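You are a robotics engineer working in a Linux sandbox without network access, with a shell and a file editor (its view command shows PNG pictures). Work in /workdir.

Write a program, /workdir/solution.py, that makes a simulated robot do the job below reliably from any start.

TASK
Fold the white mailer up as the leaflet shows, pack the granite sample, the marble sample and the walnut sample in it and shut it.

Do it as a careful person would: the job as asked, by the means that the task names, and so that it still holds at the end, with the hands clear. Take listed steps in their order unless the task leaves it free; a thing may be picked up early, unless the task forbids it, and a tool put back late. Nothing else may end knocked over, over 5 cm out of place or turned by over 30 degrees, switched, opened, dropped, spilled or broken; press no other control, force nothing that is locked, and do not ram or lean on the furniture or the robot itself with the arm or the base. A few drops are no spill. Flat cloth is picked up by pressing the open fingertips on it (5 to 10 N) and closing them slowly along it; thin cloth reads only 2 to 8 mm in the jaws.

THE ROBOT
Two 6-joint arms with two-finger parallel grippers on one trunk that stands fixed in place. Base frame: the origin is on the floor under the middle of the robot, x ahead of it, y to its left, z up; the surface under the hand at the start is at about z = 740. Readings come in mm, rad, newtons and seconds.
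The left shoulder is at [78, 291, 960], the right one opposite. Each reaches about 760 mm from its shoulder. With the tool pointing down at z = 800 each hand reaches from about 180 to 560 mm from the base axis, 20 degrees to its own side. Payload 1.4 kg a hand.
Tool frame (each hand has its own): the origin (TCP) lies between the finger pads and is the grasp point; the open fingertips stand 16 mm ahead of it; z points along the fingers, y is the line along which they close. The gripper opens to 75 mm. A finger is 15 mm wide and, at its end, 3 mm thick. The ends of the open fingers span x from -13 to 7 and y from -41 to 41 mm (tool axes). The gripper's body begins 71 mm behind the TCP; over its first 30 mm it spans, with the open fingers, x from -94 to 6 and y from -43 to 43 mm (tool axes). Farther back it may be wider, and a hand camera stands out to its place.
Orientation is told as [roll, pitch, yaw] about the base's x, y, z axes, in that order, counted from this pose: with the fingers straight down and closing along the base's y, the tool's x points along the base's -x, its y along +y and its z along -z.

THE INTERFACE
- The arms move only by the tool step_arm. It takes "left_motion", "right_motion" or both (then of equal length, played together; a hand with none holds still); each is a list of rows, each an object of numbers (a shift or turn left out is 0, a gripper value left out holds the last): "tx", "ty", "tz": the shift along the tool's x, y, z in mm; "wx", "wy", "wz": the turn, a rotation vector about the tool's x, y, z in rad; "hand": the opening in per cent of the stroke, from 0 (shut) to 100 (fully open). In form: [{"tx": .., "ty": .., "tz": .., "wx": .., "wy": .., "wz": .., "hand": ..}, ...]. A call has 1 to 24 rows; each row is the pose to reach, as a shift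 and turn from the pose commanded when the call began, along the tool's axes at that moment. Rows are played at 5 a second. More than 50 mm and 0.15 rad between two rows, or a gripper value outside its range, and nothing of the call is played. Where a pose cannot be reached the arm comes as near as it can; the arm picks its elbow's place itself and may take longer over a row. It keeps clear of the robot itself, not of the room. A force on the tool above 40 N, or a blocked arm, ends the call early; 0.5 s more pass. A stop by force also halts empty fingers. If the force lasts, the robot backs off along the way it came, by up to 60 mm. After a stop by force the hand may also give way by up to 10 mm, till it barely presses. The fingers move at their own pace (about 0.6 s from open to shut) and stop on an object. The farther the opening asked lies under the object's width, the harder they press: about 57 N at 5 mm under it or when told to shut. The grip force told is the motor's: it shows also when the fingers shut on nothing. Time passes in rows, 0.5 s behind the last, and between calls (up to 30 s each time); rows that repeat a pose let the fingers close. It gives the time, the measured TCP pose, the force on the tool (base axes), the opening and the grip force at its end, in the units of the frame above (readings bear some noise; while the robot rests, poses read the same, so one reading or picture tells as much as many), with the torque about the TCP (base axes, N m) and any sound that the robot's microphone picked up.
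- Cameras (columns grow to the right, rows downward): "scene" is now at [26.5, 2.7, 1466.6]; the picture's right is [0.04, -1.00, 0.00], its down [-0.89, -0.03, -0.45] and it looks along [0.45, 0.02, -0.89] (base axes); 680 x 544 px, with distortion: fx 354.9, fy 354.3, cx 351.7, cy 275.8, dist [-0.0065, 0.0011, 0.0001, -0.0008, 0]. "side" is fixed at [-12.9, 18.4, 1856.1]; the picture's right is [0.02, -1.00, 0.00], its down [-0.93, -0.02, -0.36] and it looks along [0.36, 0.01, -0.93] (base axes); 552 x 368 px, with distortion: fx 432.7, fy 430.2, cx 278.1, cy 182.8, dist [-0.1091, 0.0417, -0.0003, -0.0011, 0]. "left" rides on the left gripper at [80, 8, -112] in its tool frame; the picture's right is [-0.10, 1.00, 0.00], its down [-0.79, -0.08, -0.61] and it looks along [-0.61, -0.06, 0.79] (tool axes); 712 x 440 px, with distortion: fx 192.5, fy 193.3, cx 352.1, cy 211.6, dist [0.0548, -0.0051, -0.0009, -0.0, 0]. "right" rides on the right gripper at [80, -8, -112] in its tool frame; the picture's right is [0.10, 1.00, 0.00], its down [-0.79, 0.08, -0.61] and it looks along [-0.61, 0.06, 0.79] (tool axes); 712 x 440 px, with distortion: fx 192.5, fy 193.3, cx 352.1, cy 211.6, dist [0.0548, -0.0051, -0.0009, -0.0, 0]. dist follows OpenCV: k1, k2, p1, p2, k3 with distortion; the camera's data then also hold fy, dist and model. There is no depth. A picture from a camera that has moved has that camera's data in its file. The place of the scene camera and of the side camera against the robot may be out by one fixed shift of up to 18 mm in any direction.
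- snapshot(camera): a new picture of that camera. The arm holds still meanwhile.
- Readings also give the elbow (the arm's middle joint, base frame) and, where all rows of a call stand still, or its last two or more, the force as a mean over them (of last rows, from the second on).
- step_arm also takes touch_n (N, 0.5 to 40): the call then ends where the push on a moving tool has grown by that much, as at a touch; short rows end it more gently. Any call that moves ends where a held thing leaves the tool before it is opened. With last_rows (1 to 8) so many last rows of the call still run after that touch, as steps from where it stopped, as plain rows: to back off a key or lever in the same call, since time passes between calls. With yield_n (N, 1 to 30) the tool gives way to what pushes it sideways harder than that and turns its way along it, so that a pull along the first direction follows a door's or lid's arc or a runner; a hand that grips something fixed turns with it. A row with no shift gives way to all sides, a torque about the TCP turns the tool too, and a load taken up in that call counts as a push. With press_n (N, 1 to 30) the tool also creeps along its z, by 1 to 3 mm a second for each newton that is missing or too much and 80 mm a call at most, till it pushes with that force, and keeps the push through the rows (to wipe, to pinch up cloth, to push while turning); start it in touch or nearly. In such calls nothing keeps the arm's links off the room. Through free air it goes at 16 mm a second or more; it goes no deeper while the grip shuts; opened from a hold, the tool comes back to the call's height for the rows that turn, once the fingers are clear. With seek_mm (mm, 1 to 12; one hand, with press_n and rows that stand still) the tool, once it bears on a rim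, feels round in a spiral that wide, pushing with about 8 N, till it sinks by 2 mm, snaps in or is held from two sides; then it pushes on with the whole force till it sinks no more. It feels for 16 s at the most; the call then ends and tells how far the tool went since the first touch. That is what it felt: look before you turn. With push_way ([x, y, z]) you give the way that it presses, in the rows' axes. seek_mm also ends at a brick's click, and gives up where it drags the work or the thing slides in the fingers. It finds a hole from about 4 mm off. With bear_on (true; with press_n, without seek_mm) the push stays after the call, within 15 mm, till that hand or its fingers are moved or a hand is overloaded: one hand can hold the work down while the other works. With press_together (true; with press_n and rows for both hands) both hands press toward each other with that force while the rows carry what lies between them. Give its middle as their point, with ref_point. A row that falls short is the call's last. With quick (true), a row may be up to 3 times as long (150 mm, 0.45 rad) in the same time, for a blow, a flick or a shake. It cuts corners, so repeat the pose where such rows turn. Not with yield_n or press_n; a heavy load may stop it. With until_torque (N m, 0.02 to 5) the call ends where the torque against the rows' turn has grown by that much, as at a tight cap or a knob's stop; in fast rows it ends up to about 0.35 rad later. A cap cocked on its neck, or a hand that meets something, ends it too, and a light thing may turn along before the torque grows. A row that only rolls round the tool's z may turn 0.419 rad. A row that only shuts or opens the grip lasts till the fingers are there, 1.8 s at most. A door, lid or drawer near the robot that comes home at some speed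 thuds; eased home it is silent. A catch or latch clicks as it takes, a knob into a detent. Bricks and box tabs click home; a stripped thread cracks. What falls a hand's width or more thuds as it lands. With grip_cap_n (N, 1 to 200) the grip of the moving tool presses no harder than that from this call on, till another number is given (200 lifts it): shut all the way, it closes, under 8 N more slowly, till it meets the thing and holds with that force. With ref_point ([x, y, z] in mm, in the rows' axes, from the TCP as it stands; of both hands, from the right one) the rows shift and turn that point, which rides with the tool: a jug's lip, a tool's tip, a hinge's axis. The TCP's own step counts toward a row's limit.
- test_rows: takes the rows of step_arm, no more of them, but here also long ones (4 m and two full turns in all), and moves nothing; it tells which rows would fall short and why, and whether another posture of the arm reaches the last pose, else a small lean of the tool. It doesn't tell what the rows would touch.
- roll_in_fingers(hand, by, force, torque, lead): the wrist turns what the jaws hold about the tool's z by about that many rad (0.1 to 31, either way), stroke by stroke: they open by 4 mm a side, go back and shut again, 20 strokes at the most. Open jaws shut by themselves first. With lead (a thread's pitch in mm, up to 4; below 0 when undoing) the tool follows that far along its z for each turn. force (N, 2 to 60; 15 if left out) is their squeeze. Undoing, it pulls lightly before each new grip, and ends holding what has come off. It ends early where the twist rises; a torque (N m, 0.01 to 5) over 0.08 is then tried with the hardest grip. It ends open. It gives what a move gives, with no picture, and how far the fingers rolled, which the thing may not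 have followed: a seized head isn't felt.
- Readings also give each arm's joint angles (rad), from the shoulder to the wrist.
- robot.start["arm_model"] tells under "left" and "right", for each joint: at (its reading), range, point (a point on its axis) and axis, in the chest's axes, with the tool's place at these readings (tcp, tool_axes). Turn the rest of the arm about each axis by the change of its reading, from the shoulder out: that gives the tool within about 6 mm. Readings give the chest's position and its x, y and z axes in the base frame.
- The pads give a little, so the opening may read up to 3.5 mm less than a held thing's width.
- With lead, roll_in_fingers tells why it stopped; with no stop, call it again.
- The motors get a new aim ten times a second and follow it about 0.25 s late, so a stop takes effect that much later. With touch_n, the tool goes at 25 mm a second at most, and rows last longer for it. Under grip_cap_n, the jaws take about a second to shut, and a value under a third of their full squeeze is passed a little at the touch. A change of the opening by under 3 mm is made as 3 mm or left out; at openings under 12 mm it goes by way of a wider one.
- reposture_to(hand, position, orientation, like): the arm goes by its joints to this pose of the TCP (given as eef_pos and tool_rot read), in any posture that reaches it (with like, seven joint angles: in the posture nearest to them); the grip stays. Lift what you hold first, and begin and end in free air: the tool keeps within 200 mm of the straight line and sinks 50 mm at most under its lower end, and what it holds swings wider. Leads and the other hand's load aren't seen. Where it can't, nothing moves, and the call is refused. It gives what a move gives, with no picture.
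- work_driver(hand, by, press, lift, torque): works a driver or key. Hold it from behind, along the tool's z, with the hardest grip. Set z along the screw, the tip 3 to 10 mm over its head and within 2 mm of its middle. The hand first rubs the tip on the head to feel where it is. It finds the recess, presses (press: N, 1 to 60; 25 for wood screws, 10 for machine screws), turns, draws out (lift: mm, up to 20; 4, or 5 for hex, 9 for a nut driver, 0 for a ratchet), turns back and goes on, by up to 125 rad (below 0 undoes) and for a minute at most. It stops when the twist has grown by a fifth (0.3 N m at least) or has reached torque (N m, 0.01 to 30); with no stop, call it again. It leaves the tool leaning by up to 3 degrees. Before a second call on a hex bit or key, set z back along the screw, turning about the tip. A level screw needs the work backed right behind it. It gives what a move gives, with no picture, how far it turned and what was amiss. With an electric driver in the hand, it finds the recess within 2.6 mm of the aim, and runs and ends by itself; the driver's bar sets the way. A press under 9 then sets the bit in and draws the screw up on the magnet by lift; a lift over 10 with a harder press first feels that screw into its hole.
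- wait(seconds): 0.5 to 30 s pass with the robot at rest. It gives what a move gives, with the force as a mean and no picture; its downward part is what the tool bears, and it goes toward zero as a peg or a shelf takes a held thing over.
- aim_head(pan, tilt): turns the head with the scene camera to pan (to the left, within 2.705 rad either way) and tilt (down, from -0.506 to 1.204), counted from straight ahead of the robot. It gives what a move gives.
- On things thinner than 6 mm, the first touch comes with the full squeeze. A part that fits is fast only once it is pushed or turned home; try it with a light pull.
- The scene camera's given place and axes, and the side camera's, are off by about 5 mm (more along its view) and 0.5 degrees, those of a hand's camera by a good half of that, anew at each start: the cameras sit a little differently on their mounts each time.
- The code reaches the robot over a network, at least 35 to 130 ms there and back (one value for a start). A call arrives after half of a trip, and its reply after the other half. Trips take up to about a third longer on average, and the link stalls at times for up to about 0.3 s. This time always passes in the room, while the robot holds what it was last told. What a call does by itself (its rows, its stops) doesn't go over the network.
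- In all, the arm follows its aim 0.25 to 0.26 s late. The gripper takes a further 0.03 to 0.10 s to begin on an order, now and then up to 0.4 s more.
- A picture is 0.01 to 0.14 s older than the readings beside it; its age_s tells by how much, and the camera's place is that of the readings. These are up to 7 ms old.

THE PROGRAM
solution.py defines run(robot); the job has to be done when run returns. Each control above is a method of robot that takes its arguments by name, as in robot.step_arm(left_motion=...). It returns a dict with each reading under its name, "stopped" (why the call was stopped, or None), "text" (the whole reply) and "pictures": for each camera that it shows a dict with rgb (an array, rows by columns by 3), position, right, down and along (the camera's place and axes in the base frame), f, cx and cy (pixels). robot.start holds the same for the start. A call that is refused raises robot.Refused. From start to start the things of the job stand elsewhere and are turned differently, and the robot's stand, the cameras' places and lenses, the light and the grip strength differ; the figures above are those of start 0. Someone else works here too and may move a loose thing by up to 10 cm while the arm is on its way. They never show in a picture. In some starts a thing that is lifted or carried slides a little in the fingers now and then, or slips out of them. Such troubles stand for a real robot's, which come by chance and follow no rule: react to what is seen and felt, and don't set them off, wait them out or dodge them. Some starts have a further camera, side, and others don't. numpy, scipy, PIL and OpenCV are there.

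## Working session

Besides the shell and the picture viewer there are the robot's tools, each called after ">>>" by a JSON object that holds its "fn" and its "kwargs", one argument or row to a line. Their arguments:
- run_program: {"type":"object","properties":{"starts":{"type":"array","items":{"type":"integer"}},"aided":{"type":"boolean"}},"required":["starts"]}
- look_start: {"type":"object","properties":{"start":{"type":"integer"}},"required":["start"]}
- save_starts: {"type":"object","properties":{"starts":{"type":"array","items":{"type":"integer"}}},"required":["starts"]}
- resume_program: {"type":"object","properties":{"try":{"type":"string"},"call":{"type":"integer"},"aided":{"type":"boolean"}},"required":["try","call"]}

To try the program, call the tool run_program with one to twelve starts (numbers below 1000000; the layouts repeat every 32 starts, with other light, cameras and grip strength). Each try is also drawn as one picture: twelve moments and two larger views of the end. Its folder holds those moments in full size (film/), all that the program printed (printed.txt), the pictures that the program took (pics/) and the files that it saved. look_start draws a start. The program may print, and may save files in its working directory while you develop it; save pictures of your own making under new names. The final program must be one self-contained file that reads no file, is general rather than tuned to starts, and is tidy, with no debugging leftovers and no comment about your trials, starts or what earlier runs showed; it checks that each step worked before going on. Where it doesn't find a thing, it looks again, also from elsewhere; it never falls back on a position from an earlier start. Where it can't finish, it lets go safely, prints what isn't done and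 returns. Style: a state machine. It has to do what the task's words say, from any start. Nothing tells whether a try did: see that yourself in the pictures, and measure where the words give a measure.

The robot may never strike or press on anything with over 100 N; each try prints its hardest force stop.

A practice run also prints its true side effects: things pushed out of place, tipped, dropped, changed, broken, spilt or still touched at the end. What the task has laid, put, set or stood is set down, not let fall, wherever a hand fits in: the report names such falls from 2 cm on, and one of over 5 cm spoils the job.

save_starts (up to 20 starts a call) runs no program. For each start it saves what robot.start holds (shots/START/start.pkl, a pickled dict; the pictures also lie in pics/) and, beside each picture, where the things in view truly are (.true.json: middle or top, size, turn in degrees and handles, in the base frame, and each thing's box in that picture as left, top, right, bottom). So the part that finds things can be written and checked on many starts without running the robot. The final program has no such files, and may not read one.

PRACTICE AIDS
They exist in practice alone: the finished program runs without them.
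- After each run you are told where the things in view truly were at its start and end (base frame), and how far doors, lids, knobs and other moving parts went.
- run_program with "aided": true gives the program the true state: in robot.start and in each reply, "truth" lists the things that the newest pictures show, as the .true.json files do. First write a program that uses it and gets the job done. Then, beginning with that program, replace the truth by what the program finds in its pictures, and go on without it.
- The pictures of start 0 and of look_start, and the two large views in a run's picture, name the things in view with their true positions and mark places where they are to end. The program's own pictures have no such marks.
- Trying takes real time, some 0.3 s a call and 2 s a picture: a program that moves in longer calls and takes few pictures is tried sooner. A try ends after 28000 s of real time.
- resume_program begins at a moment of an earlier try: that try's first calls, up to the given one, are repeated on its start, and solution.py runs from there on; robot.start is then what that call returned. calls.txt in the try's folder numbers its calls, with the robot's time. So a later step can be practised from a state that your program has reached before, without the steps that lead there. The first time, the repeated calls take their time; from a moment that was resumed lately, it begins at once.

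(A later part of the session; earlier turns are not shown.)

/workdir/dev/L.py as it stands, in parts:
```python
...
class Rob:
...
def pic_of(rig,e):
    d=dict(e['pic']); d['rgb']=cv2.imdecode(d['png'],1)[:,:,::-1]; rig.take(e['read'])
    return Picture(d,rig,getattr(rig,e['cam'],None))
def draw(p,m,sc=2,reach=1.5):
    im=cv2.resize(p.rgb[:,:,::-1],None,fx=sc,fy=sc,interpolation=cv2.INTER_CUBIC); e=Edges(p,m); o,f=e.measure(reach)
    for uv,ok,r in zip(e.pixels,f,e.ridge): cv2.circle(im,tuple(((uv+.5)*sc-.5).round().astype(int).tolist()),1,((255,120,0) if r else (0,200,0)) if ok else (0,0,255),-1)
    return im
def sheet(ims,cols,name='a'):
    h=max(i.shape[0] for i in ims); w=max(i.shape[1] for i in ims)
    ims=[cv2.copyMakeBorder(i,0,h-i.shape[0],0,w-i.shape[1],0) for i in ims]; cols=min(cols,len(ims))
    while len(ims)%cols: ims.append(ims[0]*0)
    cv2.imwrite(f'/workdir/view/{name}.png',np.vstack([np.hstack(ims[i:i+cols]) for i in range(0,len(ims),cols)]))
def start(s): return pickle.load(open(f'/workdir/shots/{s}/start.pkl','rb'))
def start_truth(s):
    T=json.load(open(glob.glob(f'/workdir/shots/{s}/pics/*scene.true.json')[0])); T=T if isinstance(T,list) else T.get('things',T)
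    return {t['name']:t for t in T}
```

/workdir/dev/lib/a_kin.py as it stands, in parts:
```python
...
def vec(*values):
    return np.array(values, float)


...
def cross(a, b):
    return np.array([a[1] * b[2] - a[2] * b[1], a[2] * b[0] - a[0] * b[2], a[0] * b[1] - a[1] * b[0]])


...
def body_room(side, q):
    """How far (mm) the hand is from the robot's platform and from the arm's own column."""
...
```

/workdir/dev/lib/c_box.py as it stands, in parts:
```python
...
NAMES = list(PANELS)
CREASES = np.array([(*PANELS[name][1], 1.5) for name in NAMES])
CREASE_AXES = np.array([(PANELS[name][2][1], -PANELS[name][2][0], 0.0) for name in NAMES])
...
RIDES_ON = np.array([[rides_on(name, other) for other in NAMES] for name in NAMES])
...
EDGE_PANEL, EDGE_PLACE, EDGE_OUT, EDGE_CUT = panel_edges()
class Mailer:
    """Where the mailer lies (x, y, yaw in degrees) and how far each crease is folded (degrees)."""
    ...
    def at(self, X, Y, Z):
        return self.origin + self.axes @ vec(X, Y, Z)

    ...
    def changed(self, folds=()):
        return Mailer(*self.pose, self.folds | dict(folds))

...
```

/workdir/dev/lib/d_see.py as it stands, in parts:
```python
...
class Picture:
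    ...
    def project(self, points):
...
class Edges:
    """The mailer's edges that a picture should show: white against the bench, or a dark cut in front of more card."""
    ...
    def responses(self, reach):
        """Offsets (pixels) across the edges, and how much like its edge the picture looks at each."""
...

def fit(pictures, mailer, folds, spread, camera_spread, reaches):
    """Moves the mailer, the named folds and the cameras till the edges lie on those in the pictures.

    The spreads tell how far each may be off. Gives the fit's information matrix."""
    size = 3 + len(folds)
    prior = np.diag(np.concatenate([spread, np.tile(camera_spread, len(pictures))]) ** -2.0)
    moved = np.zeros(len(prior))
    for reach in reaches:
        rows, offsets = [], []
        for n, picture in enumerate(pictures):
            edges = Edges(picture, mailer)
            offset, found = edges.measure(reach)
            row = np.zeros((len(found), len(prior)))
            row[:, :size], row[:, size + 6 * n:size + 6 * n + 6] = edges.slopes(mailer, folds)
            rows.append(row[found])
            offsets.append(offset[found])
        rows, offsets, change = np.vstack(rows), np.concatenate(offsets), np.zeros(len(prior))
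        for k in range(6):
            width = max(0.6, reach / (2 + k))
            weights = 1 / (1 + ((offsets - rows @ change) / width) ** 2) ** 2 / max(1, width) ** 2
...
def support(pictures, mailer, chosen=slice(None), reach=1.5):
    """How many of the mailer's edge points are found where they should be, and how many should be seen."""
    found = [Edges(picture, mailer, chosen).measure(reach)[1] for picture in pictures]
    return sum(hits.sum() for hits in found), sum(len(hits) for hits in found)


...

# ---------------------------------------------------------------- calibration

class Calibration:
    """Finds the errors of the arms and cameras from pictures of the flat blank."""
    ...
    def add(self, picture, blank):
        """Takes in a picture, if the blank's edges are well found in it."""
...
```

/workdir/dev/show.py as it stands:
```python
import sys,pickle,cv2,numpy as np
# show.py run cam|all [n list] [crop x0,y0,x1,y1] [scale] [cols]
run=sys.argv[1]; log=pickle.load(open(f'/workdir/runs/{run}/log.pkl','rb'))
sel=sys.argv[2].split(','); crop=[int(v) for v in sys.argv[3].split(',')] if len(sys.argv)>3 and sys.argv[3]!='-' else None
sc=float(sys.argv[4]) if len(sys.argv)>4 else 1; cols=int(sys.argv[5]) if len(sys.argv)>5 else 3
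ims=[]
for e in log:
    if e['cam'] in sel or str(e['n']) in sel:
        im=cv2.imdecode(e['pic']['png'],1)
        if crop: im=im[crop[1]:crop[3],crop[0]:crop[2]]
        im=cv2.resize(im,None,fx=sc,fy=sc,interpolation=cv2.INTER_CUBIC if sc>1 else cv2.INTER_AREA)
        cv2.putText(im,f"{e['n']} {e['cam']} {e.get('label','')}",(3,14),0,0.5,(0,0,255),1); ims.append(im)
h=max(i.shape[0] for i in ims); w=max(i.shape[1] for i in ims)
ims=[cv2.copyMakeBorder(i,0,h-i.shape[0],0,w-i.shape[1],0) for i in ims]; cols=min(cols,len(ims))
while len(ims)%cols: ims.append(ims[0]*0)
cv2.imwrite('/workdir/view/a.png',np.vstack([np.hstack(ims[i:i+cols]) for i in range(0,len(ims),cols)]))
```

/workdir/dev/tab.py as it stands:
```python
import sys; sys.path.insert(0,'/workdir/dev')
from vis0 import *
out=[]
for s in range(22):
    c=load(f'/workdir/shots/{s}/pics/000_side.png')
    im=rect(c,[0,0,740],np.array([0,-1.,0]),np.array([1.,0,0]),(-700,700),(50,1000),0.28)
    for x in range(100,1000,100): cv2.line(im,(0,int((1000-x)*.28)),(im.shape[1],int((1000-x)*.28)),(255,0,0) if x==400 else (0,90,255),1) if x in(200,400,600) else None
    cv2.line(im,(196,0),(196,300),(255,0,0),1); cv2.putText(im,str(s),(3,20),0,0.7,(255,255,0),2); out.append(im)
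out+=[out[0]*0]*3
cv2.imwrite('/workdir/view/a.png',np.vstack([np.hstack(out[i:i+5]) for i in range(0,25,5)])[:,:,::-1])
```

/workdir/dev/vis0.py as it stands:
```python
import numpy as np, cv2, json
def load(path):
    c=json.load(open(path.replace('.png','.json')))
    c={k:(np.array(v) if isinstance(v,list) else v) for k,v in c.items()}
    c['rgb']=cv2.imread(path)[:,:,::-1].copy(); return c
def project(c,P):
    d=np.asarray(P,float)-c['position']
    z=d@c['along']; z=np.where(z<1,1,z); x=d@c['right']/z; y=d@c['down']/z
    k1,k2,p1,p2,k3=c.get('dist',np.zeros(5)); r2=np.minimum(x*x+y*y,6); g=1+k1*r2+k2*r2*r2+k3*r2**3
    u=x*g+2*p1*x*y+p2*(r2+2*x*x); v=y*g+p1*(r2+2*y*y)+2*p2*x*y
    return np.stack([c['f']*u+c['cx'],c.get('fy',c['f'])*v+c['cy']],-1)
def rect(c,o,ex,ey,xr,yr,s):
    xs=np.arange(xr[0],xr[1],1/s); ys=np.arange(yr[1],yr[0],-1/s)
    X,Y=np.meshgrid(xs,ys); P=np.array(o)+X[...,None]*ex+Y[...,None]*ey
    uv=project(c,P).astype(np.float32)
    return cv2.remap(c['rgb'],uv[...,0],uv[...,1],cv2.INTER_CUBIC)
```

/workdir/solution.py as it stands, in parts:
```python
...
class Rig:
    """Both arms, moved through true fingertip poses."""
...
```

```bash
cd /workdir; python3 - <<'E'
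import pickle
for r in ('041','046','047','049','050','051'):
    log=pickle.load(open(f'runs/{r}_start0/log.pkl','rb'))
    print(r,[(e['n'],e['cam'][0],e.get('label','')[:6]) for e in log])
E
python3 dev/show.py 050_start0 left,right - 0.6 4
```

```text
041 [(1, 's', 'box'), (14, 'r', '[58.  '), (17, 's', 'raised'), (36, 's', 'peak'), (38, 's', 'free'), (41, 's', 'box'), (54, 'r', '[53.4 '), (57, 's', 'raised'), (65, 's', 'bent'), (68, 's', 'rest'), (71, 's', 'pinch '), (79, 's', '90 2.8'), (82, 's', 'rest'), (93, 's', 'slid'), (98, 's', 'peak'), (101, 's', 'free'), (104, 's', 'box'), (106, 's', 'box')]
046 [(1, 's', 'box'), (7, 's', 'behind'), (9, 's', '55'), (12, 's', '28'), (15, 's', 'behind'), (18, 's', 'peak'), (21, 's', 'free'), (24, 's', 'behind'), (27, 's', 'peak'), (30, 's', 'free'), (34, 's', 'box'), (41, 's', 'behind'), (43, 's', '55'), (46, 's', '28'), (49, 's', 'behind'), (52, 's', 'peak'), (55, 's', 'free'), (58, 's', 'behind'), (61, 's', 'peak'), (64, 's', 'free'), (68, 's', 'box'), (69, 'l', 'box'), (70, 'r', 'box')]
047 [(1, 's', 'box'), (7, 's', 'front'), (12, 's', 'back'), (14, 's', 'up'), (18, 's', 'box'), (30, 'l', '[105. '), (33, 'l', 'raised'), (37, 'l', '90'), (39, 'l', 'f85'), (41, 'l', 'f115'), (43, 'l', 'f155'), (45, 'l', 'pinch'), (47, 'l', 'pinch2'), (49, 'l', 'press'), (51, 'l', 'open'), (53, 'l', 'free'), (54, 's', 'box')]
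049 [(2, 's', 'free g'), (3, 'l', 'free g'), (9, 'l', 'press '), (11, 'l', 'press '), (13, 'l', 'press '), (15, 'l', 'press '), (17, 'l', 'off ga'), (19, 's', 'aside ')]
050 [(10, 's', 'front'), (12, 's', 'back'), (15, 's', 'free'), (32, 'r', '[111.2'), (35, 'r', 'raised'), (39, 'r', '90'), (41, 'r', 'f85'), (43, 'r', 'f115'), (45, 'r', 'f155'), (50, 'r', 'low'), (52, 'r', 'pinch '), (54, 'r', 'open'), (60, 'r', 'free'), (64, 's', 'box'), (73, 's', 'pinch '), (75, 's', '60'), (77, 's', 'peak'), (80, 's', 'forwar')]
051 [(5, 's', 'go'), (6, 's', 'go'), (14, 's', 'pinch '), (16, 's', '60'), (18, 's', 'peak'), (22, 's', 'free'), (26, 's', 'behind'), (28, 's', '45'), (30, 's', '120'), (32, 's', 'peak'), (35, 's', 'free'), (46, 's', 'behind'), (48, 's', '45'), (50, 's', '120'), (52, 's', 'peak'), (55, 's', 'free'), (60, 's', 'box'), (66, 's', 'behind'), (68, 's', '65'), (71, 's', 'rest'), (74, 's', 'grip'), (76, 's', '54'), (78, 's', '73'), (80, 's', '90'), (82, 's', 'press'), (85, 's', 'free'), (87, 's', 'later')]
```

View /workdir/view/a.png

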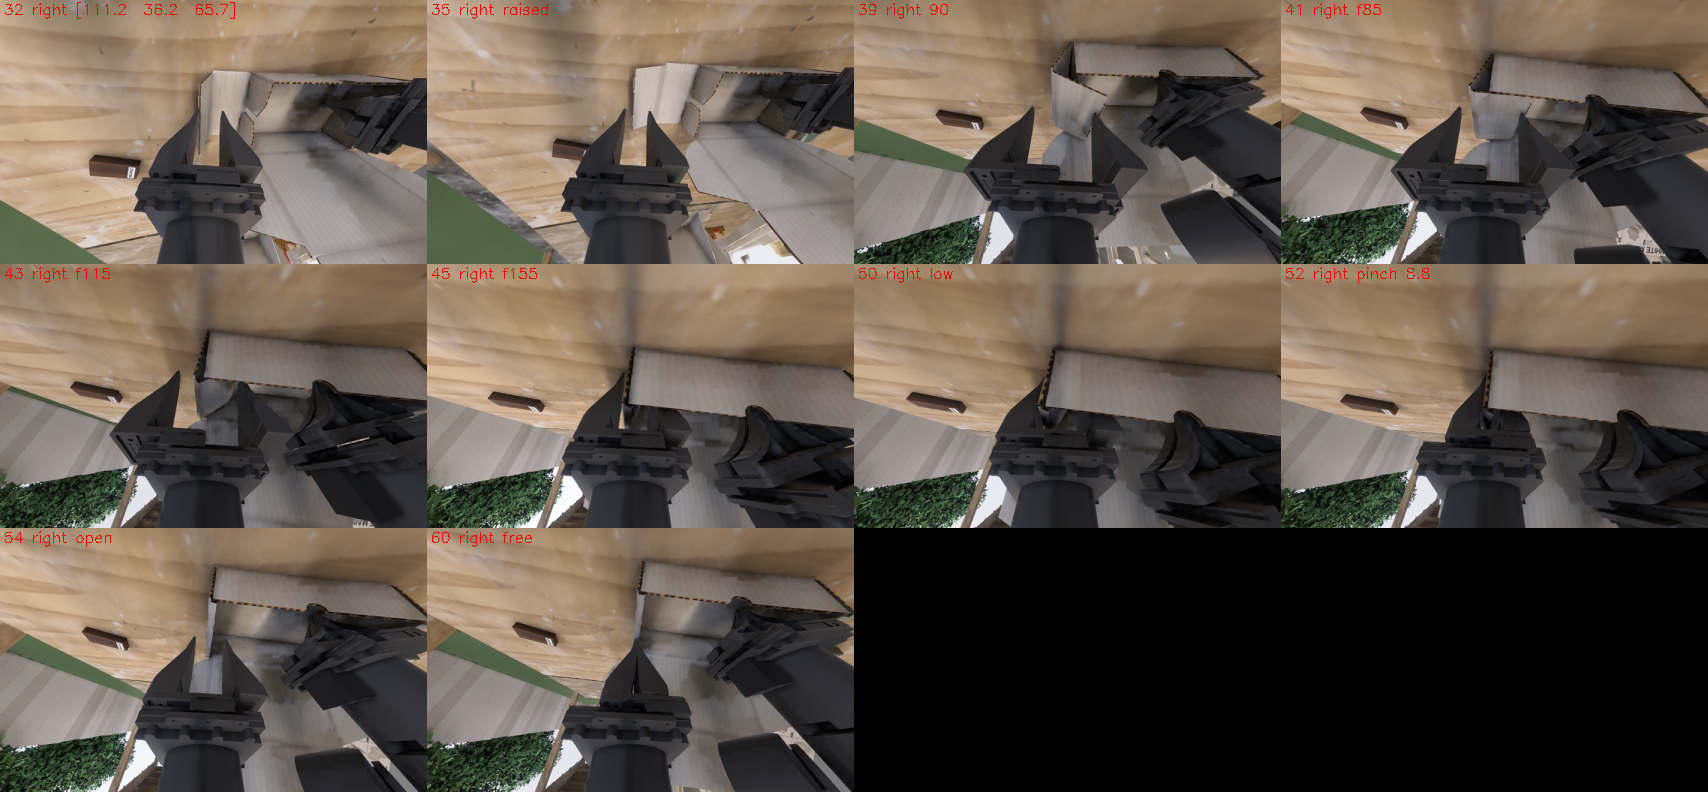

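```bash
cd /workdir; cat > /tmp/t.py <<'E'
exec(open('/workdir/dev/L.py').read())
for s in range(22):
    T=start_truth(s)
    for f in glob.glob(f'/workdir/shots/{s}/pics/*.true.json'):
        t=json.load(open(f)); t=t if isinstance(t,list) else t.get('things',t)
        for x in t: T.setdefault(x['name'],x)
    if s==0: print([ (k,v) for k,v in T.items() if 'mailer ' not in k])
    print(s,*[f"{k[:3]} {T[k]['centre'][0]:.0f},{T[k]['centre'][1]:.0f},{T[k].get('yaw',0):.0f} |" if k in T else '- |' for k in('white mailer','granite sample','marble sample','walnut sample')],[k for k in T if 'mailer' not in k and 'sample' not in k], start(s)['head pan, tilt'])
E
python3 /tmp/t.py; python3 dev/tab.py
```

```text
[('white mailer', {'name': 'white mailer', 'centre': [340.0, -38.0, 741.0], 'size': [216.0, 123.0, 3.0], 'yaw': -83.0, 'tilt': 0, 'foot_top_z': [740.0, 743.0], 'box': [323, 272, 429, 333]}), ('granite sample', {'name': 'granite sample', 'centre': [283.0, 331.0, 749.0], 'size': [44.0, 80.0, 18.0], 'yaw': -8.0, 'tilt': 0, 'foot_top_z': [740.0, 758.0], 'box': [175, 304, 221, 333]}), ('marble sample', {'name': 'marble sample', 'centre': [475.0, 270.0, 749.0], 'size': [44.0, 80.0, 18.0], 'yaw': -80.0, 'tilt': 0, 'foot_top_z': [740.0, 758.0], 'box': [234, 226, 255, 259]}), ('walnut sample', {'name': 'walnut sample', 'centre': [514.0, -388.0, 749.0], 'size': [44.0, 80.0, 18.0], 'yaw': 160.0, 'tilt': 0, 'foot_top_z': [740.0, 758.0], 'box': [505, 225, 542, 253]})]
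0 whi 340,-38,-83 | gra 283,331,-8 | mar 475,270,-80 | wal 514,-388,160 | [] [0.038, 1.103]
1 whi 558,-57,111 | gra 399,372,-17 | mar 542,326,64 | wal 539,-361,-106 | [] [0.176, 0.77]
2 whi 405,173,-116 | gra 275,417,-57 | mar 572,421,-2 | wal 374,-319,-135 | [] [0.199, 1.063]
3 whi 355,-81,-143 | gra 499,224,-163 | mar 360,250,-23 | wal 249,-346,-53 | [] [-0.229, 1.145]
4 whi 405,-99,-75 | gra 289,268,132 | mar 259,404,-34 | wal 197,-192,3 | [] [0.309, 1.108]
5 whi 419,-163,-22 | gra 514,308,-160 | mar 412,296,75 | wal 399,-427,-93 | [] [-0.166, 1.066]
6 whi 453,-138,2 | gra 389,235,-35 | mar 637,264,43 | wal 572,-373,-27 | [] [-0.024, 1.007]
7 whi 419,-106,-94 | gra 469,372,48 | mar 417,262,-72 | wal 344,-436,119 | [] [-0.166, 1.084]
8 whi 452,-105,-110 | gra 453,349,-163 | mar 572,286,-86 | wal 573,-395,-64 | [] [0.012, 1.031]
9 whi 471,-16,-133 | gra 417,221,30 | mar 554,263,-104 | wal 708,-349,85 | [] [0.08, 1.025]
10 whi 283,25,-80 | gra 222,404,-110 | mar 409,321,-87 | wal 479,-182,-68 | [] [0.269, 1.157]
11 whi 365,-86,-127 | gra 447,230,75 | mar 284,285,163 | wal 288,-410,-149 | [] [-0.14, 1.129]
12 whi 454,-12,-95 | gra 627,202,-111 | mar 441,350,145 | wal 326,-268,-146 | [] [0.017, 1.045]
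13 whi 489,-65,21 | gra 431,466,-141 | mar 555,349,-99 | wal 565,-255,-162 | [] [0.222, 1.025]
14 whi 310,20,-64 | gra 275,342,120 | mar 466,320,-130 | wal 314,-365,142 | [] [0.012, 1.145]
15 whi 492,-156,136 | gra 399,293,178 | mar 516,413,-39 | wal 624,-472,-161 | [] [-0.033, 0.988]
16 whi 426,-60,-108 | gra 290,143,13 | mar 380,266,170 | wal 384,-410,93 | [] [-0.171, 1.129]
17 whi 480,-118,-108 | gra 357,155,115 | mar 491,263,-4 | wal 480,-427,-82 | [] [-0.112, 1.073]
18 whi 439,-138,-33 | gra 467,395,167 | mar 477,232,-103 | wal 437,-363,76 | [] [0.075, 1.084]
19 whi 343,57,-143 | gra 216,379,-100 | mar 444,483,45 | wal 451,-370,14 | [] [0.096, 1.141]
20 whi 479,-165,-27 | gra 508,355,-171 | mar 606,285,-74 | wal 677,-450,-110 | [] [0.038, 1.026]
21 whi 416,111,-116 | gra 249,383,102 | mar 438,405,177 | wal 349,-390,83 | [] [0.007, 1.134]
```

View /workdir/view/a.png

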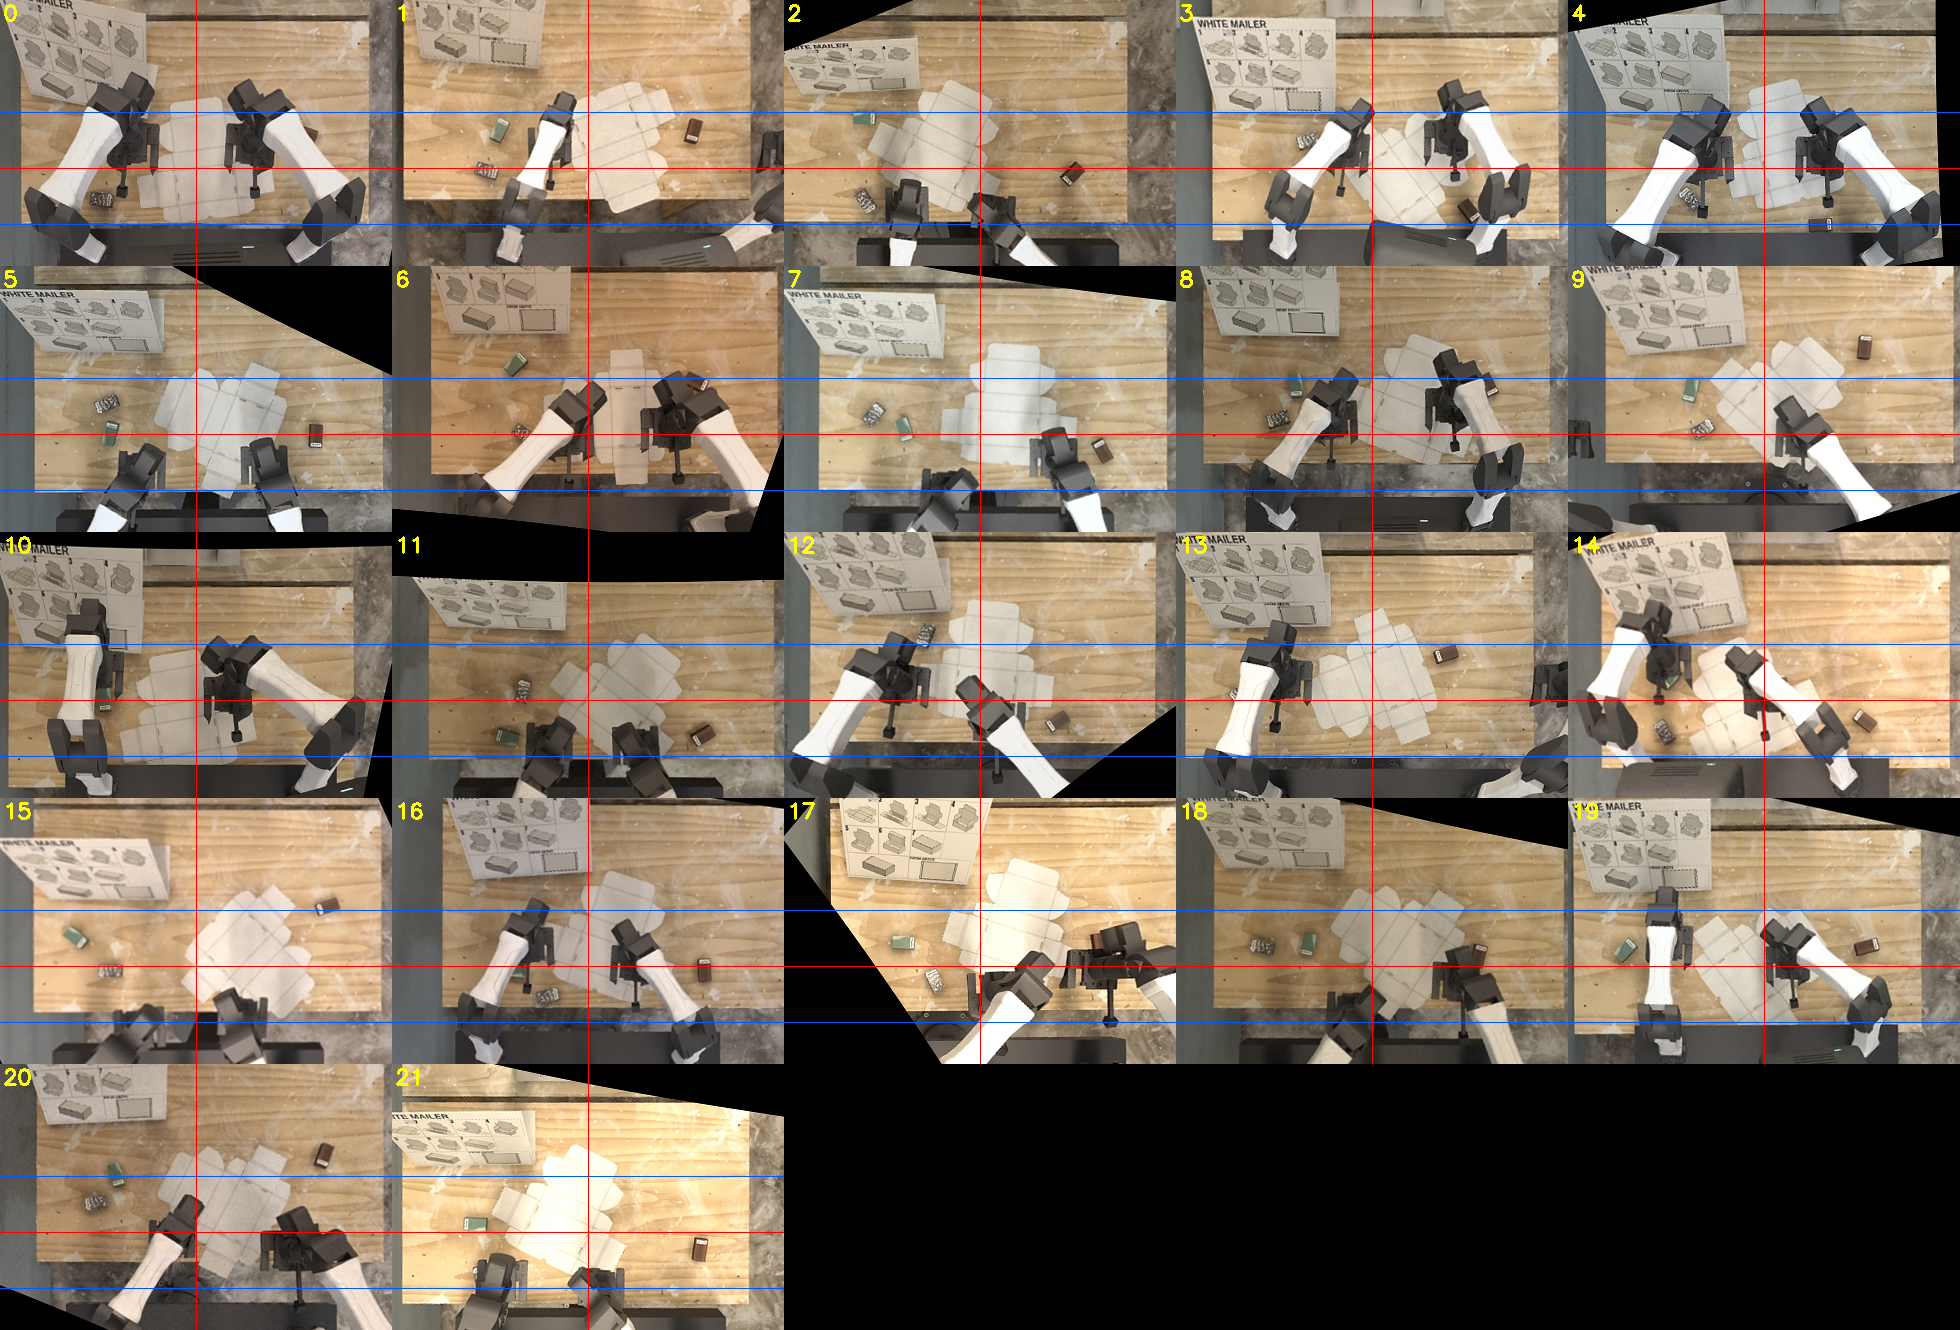

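```bash
cd /workdir
cat > /tmp/t.py <<'E'
exec(open('/workdir/dev/L.py').read())
for s in range(22):
    st=start(s); rig=Rig(Rob(st))
    print(s,*[f"{a.read[0].round()} {a.read[1][:,2].round(1)} {a.joints.round(1)} {body_room(a.side,a.joints):.0f} |" for a in rig.arms])
E
python3 /tmp/t.py
```

```text
0 [ 292.  163. 1017.] [ 0.  0. -1.] [0.5 0.1 1.5 1.5 1.6 0.5] 158 | [ 303. -138.  988.] [-0.  0. -1.] [0.5 0.2 1.5 1.4 1.6 0.5] 165 |
1 [354. 174. 953.] [-0. -0. -1.] [0.4 0.3 1.5 1.3 1.6 0.4] 173 | [ 338. -510.  952.] [ 0. -0. -1.] [-0.6  0.4  1.4  1.3  1.6 -0.6] 198 |
2 [297. 261. 952.] [ 0.  0. -1.] [0.1 0.  1.9 1.2 1.6 0.1] 92 | [273.  17. 953.] [-0.  0. -1.] [0.9 0.5 1.2 1.4 1.6 0.9] 136 |
3 [318. 100. 953.] [-0.  0. -1.] [0.6 0.4 1.5 1.3 1.6 0.6] 172 | [ 348. -188.  953.] [ 0.  0. -1.] [0.3 0.3 1.6 1.3 1.6 0.3] 160 |
4 [ 289.  166. 1015.] [-0.  0. -1.] [0.5 0.1 1.5 1.5 1.6 0.5] 154 | [ 310. -125.  953.] [-0.  0. -1.] [0.5 0.3 1.6 1.2 1.6 0.5] 166 |
5 [314. 118. 953.] [ 0. -0. -1.] [0.6 0.3 1.6 1.2 1.6 0.6] 169 | [ 334. -210.  953.] [-0.  0. -1.] [0.3 0.2 1.7 1.2 1.6 0.3] 140 |
6 [261.  78. 995.] [-0. -0. -1.] [0.7 0.2 1.5 1.4 1.6 0.7] 159 | [ 288. -168.  987.] [-0.  0. -1.] [0.4 0.1 1.7 1.4 1.6 0.4] 137 |
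7 [260.  90. 998.] [ 0.  0. -1.] [0.7 0.2 1.5 1.4 1.6 0.7] 161 | [ 339. -202.  976.] [-0.  0. -1.] [0.3 0.2 1.6 1.3 1.6 0.3] 155 |
8 [306. 130. 998.] [-0. -0. -1.] [0.5 0.3 1.5 1.4 1.6 0.5] 177 | [ 347. -189.  972.] [ 0.  0. -1.] [0.3 0.3 1.5 1.3 1.6 0.3] 166 |
9 [321. 532. 952.] [-0.  0. -1.] [-0.6  0.4  1.4  1.3  1.6 -0.6] 191 | [321. -92. 953.] [-0.  0. -1.] [0.6 0.4 1.5 1.3 1.6 0.6] 175 |
10 [335. 299. 977.] [ 0.  0. -1.] [0.  0.2 1.6 1.3 1.6 0. ] 134 | [272. -30. 952.] [ 0.  0. -1.] [0.8 0.4 1.5 1.3 1.6 0.8] 134 |
11 [318. 104. 953.] [-0. -0. -1.] [0.6 0.3 1.5 1.3 1.6 0.6] 172 | [ 310. -124.  953.] [ 0.  0. -1.] [0.5 0.3 1.6 1.2 1.6 0.5] 166 |
12 [358. 169. 952.] [ 0.  0. -1.] [0.4 0.4 1.5 1.3 1.6 0.4] 177 | [ 259.  -87. 1019.] [ 0.  0. -1.] [0.7 0.2 1.4 1.5 1.6 0.7] 178 |
13 [353. 225. 987.] [ 0. -0. -1.] [0.2 0.3 1.5 1.4 1.6 0.2] 164 | [ 353. -491.  952.] [ 0. -0. -1.] [-0.5  0.4  1.4  1.3  1.6 -0.5] 207 |
14 [360. 218. 953.] [ 0. -0. -1.] [0.2 0.3 1.6 1.3 1.6 0.2] 160 | [268. -53. 952.] [ 0.  0. -1.] [0.8 0.3 1.6 1.3 1.6 0.8] 133 |
15 [ 261.   80. 1009.] [-0. -0. -1.] [0.7 0.2 1.5 1.5 1.6 0.7] 170 | [ 289. -168.  994.] [-0.  0. -1.] [0.4 0.1 1.6 1.4 1.6 0.4] 141 |
16 [361. 160. 952.] [-0. -0. -1.] [0.4 0.4 1.5 1.3 1.6 0.4] 184 | [ 310. -124.  952.] [-0.  0. -1.] [0.5 0.3 1.6 1.2 1.6 0.5] 165 |
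17 [268.  50. 995.] [-0. -0. -1.] [0.8 0.3 1.4 1.4 1.6 0.8] 163 | [ 329. -218.  953.] [-0.  0. -1.] [0.3 0.2 1.7 1.2 1.6 0.3] 132 |
18 [265.  71. 974.] [ 0. -0. -1.] [0.7 0.2 1.6 1.3 1.6 0.7] 145 | [ 340. -201.  952.] [ 0.  0. -1.] [0.3 0.3 1.6 1.2 1.6 0.3] 148 |
19 [ 312.  296. 1024.] [ 0.  0. -1.] [0.  0.1 1.5 1.5 1.6 0. ] 140 | [272. -35. 953.] [ 0.  0. -1.] [0.8 0.4 1.5 1.3 1.6 0.8] 135 |
20 [316. 105. 953.] [-0. -0. -1.] [0.6 0.3 1.5 1.3 1.6 0.6] 171 | [ 281. -180. 1011.] [-0.  0. -1.] [0.4 0.1 1.6 1.4 1.6 0.4] 138 |
21 [ 320.  233. 1010.] [ 0.  0. -1.] [0.2 0.2 1.5 1.4 1.6 0.2] 145 | [273. -15. 952.] [-0.  0. -1.] [0.8 0.4 1.4 1.3 1.6 0.8] 136 |
```

```bash
cd /workdir; python3 dev/show.py 046_start0 68,69,70 - 1 3
```

```text
(no output)
```

View /workdir/view/a.png

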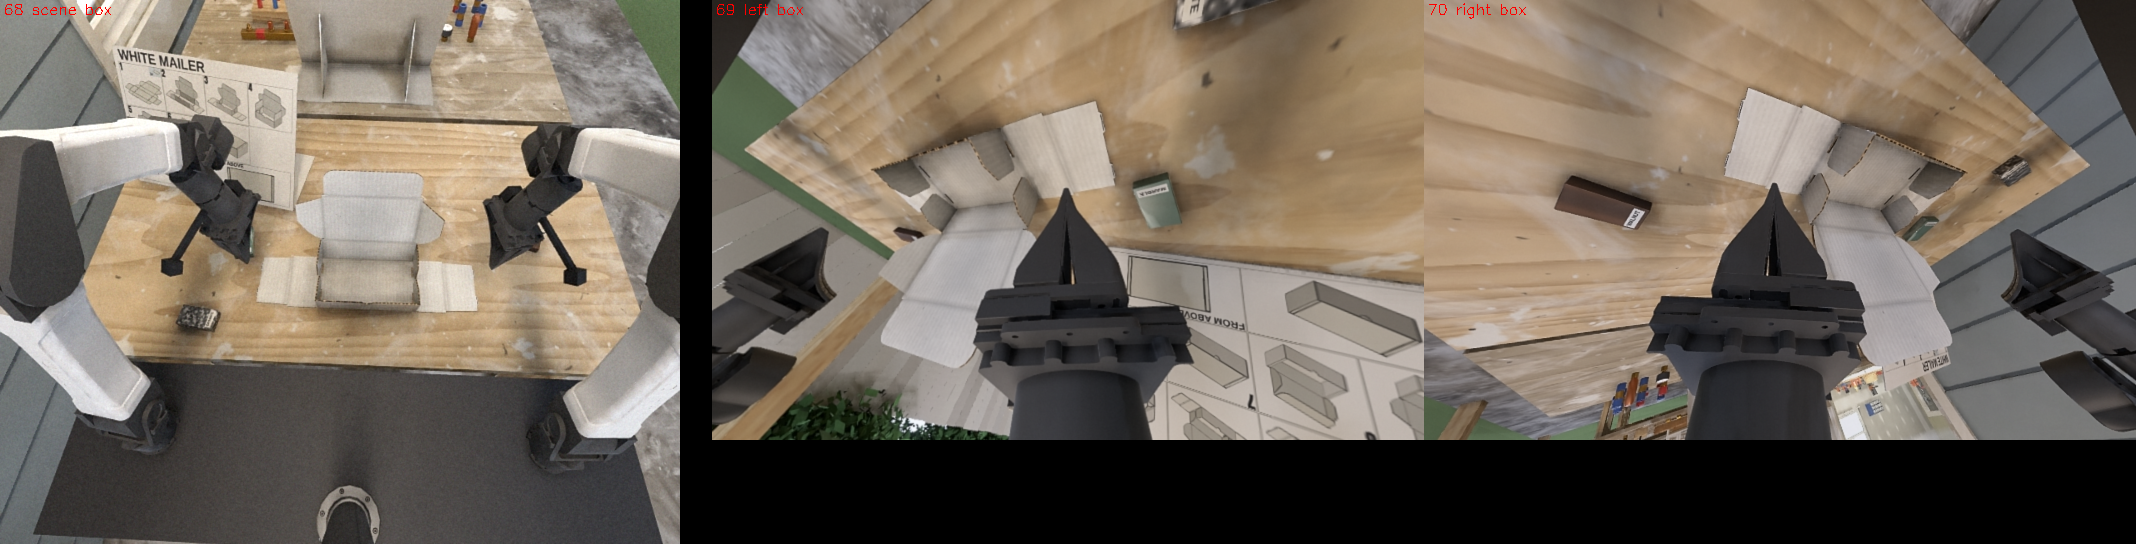

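```bash
cd /workdir; python3 - <<'E'
s=open('dev/lib/d_see.py').read()
a=s.index('# ---------------------------------------------------------------- calibration')
new='''def edges_of(names):
    """Which edge points ride on any of these panels."""
    return RIDES_ON[EDGE_PANEL][:, [NAMES.index(name) for name in names]].any(1)


def likeness(pictures, mailer, chosen=slice(None)):
    """Grows with each edge point that is seen where it should be, and shrinks with each that is not."""
    found = np.concatenate([Edges(picture, mailer, chosen).responses(1.0)[1].max(1) for picture in pictures])
    return np.clip((found - 0.06) / 0.1, -0.5, 1).sum()


def scan_fold(pictures, mailer, name, low, high):
    """The angle of one crease, between low and high, that suits the pictures best."""
    chosen, k = edges_of([name]), NAMES.index(name)
    radius = np.linalg.norm(np.cross(EDGE_PLACE[chosen] - CREASES[k], CREASE_AXES[k]), axis=1).max()
    angles = np.arange(low, high, math.degrees(3.2 / radius))
    scores = [likeness(pictures, mailer.changed({name: angle}), chosen) for angle in angles]
    return angles[np.argmax(scores - np.abs(angles - mailer.folds[name]) / 25)]


def track(pictures, mailer, doubts):
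    """Fits the mailer to the pictures. The doubts tell, for some creases, between which angles they may stand."""
    camera_spread = vec(1, 1, 1, 0.003, 0.003, 0.003)
    sure = ~edges_of(doubts)
    fit(pictures, mailer, [], [10, 10, 3], camera_spread, (7, 5, 3, 2), sure)
    for _ in range(2):
        for name in NAMES:
            if name in doubts:
                mailer.folds[name] = scan_fold(pictures, mailer, name, *doubts[name])
        spread = [2, 2, 1] + [8 if name in doubts else 4 for name in NAMES[1:]]
        fit(pictures, mailer, NAMES[1:], spread, camera_spread, (4, 3, 2, 1.5))
        if len(doubts) < 2:
            break
    found, expected = support(pictures, mailer)
    return found / max(expected, 40)


'''
s=s[:a]+new+s[a:]
s=s.replace("def fit(pictures, mailer, folds, spread, camera_spread, reaches):","def fit(pictures, mailer, folds, spread, camera_spread, reaches, chosen=slice(None)):").replace("edges = Edges(picture, mailer)\n            offset","edges = Edges(picture, mailer, chosen)\n            offset")
open('dev/lib/d_see.py','w').write(s)
E
cat >> dev/L.py <<'E'
TN={'front wall':'front','back wall':'back','lid':'lid','tuck flap':'tuck'}
for e in('left ','right '): TN.update({e+'front ear':e+'front ear',e+'back ear':e+'back ear',e+'outer wall':e+'outer',e+'wall top':e+'top',e+'inner wall':e+'inner',e+'lid wing':e+'wing'})
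def short(n): return ''.join(w[0] for w in n.split()) if ' ' in n else n
E
cat > dev/t_tr.py <<'E'
exec(open('/workdir/dev/L.py').read())
log=pickle.load(open(f'/workdir/runs/005_start0/log.pkl','rb'))
rig=Rig(Rob(log[0]['read'])); cal=Calibration()
p=pic_of(rig,log[0]); m=Mailer(331,-33,-83); cal.add(p,m)
L=[e for e in log if e['cam']=='left']; R=[e for e in log if e['cam']=='right']
for n in range(0,26,2):
    for e in (L[n],R[n]): cal.add(pic_of(rig,e),m)
ims=[]
for run,ns,doubts in(('046',(68,69,70),{k:(-40,150) for k in NAMES if 'ear' in k}|{'front':(50,120),'back':(50,120)}),('046',(68,),{k:(-40,150) for k in NAMES if 'ear' in k}|{'front':(50,120),'back':(50,120)}),
    ('041',(41,),{'front':(0,130),'left front ear':(-80,20),'right front ear':(-80,20)}),('041',(106,),{'back':(0,130),'right wing':(0,70),'left back ear':(-80,20),'right back ear':(-80,20)}),
    ('050',(64,),{'right outer':(0,100),'right top':(0,100),'right inner':(0,100)}),('051',(60,),{'tuck':(0,100),'left wing':(0,130),'right wing':(0,130),'lid':(-20,20)}),('051',(87,),{'lid':(0,100)})):
    lg={e['n']:e for e in pickle.load(open(f'/workdir/runs/{run}_start0/log.pkl','rb'))}
    pics=[pic_of(rig,lg[n]) for n in ns]; e=lg[ns[0]]; T={t['name'][13:]:t for t in e['truth']}
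    truth={k:0 for k in NAMES}|(dict.fromkeys([k for k in NAMES if 'wing' not in k and k not in('lid','tuck','floor')],90) if run>='050' else {})|lg[ns[-1]]['folds']
    m=Mailer(T['']['centre'][0]+9,T['']['centre'][1]-5,T['']['yaw']+1.5,truth|{k:truth[k]+(6 if k in('back','front','lid') else 15)*(-1)**i for i,k in enumerate(doubts)})
    t0=time.time(); s=track(pics,m,doubts)
    print(run,ns,f'{time.time()-t0:.1f}s sup {s:.2f}',m.pose,T['']['centre'],T['']['yaw'],' '.join(f"{short(k)} {truth[k]:.0f}>{m.folds[k]:.0f}" for k in NAMES if k in doubts or abs(truth[k]-m.folds[k])>2))
    for p in pics:
        c=p.project(m.at(0,30,50)).astype(int)*3; im=draw(p,m,3); ims.append(im[max(0,c[1]-280):c[1]+240,max(0,c[0]-330):c[0]+330])
sheet(ims,3)
E
python3 dev/t_tr.py
```

```text
046 (68, 69, 70) 3.8s sup 0.10 [ 537.51 -391.38  161.88] [514.0, -388.0, 749.0] 160.0 front 80>97 back 79>71 lid -2>1 lfe 93>54 lbe 85>-40 rfe 94>122 rbe 89>61 rt 0>-2
046 (68,) 1.2s sup 0.13 [ 525.85 -398.38  159.72] [514.0, -388.0, 749.0] 160.0 front 80>88 back 79>52 lfe 93>107 lbe 85>69 rfe 94>110 rbe 89>113
041 (41,) 0.4s sup 0.11 [ 522.06 -392.85  161.79] [514.0, -388.0, 749.0] 160.0 front 94>87 lfe -39>-5 rfe -39>-24
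041 (106,) 1.2s sup 0.06 [ 528.63 -389.58  159.95] [514.0, -388.0, 749.0] 160.0 back 154>111 lbe -23>-8 rbe -23>-21 rw 29>13
050 (64,) 0.5s sup 0.17 [ 514.85 -388.41  161.1 ] [514.0, -388.0, 749.0] 160.0 lo 90>87 ro 90>68 rt 90>73 ri 90>98
051 (60,) 0.5s sup 0.21 [ 526.34 -402.26  160.91] [514.0, -388.0, 749.0] 160.0 lid -11>-17 tuck 108>99 lw 92>77 rw 92>106
051 (87,) 0.3s sup 0.15 [ 526.63 -402.34  161.16] [514.0, -388.0, 749.0] 160.0 lid 91>97
```

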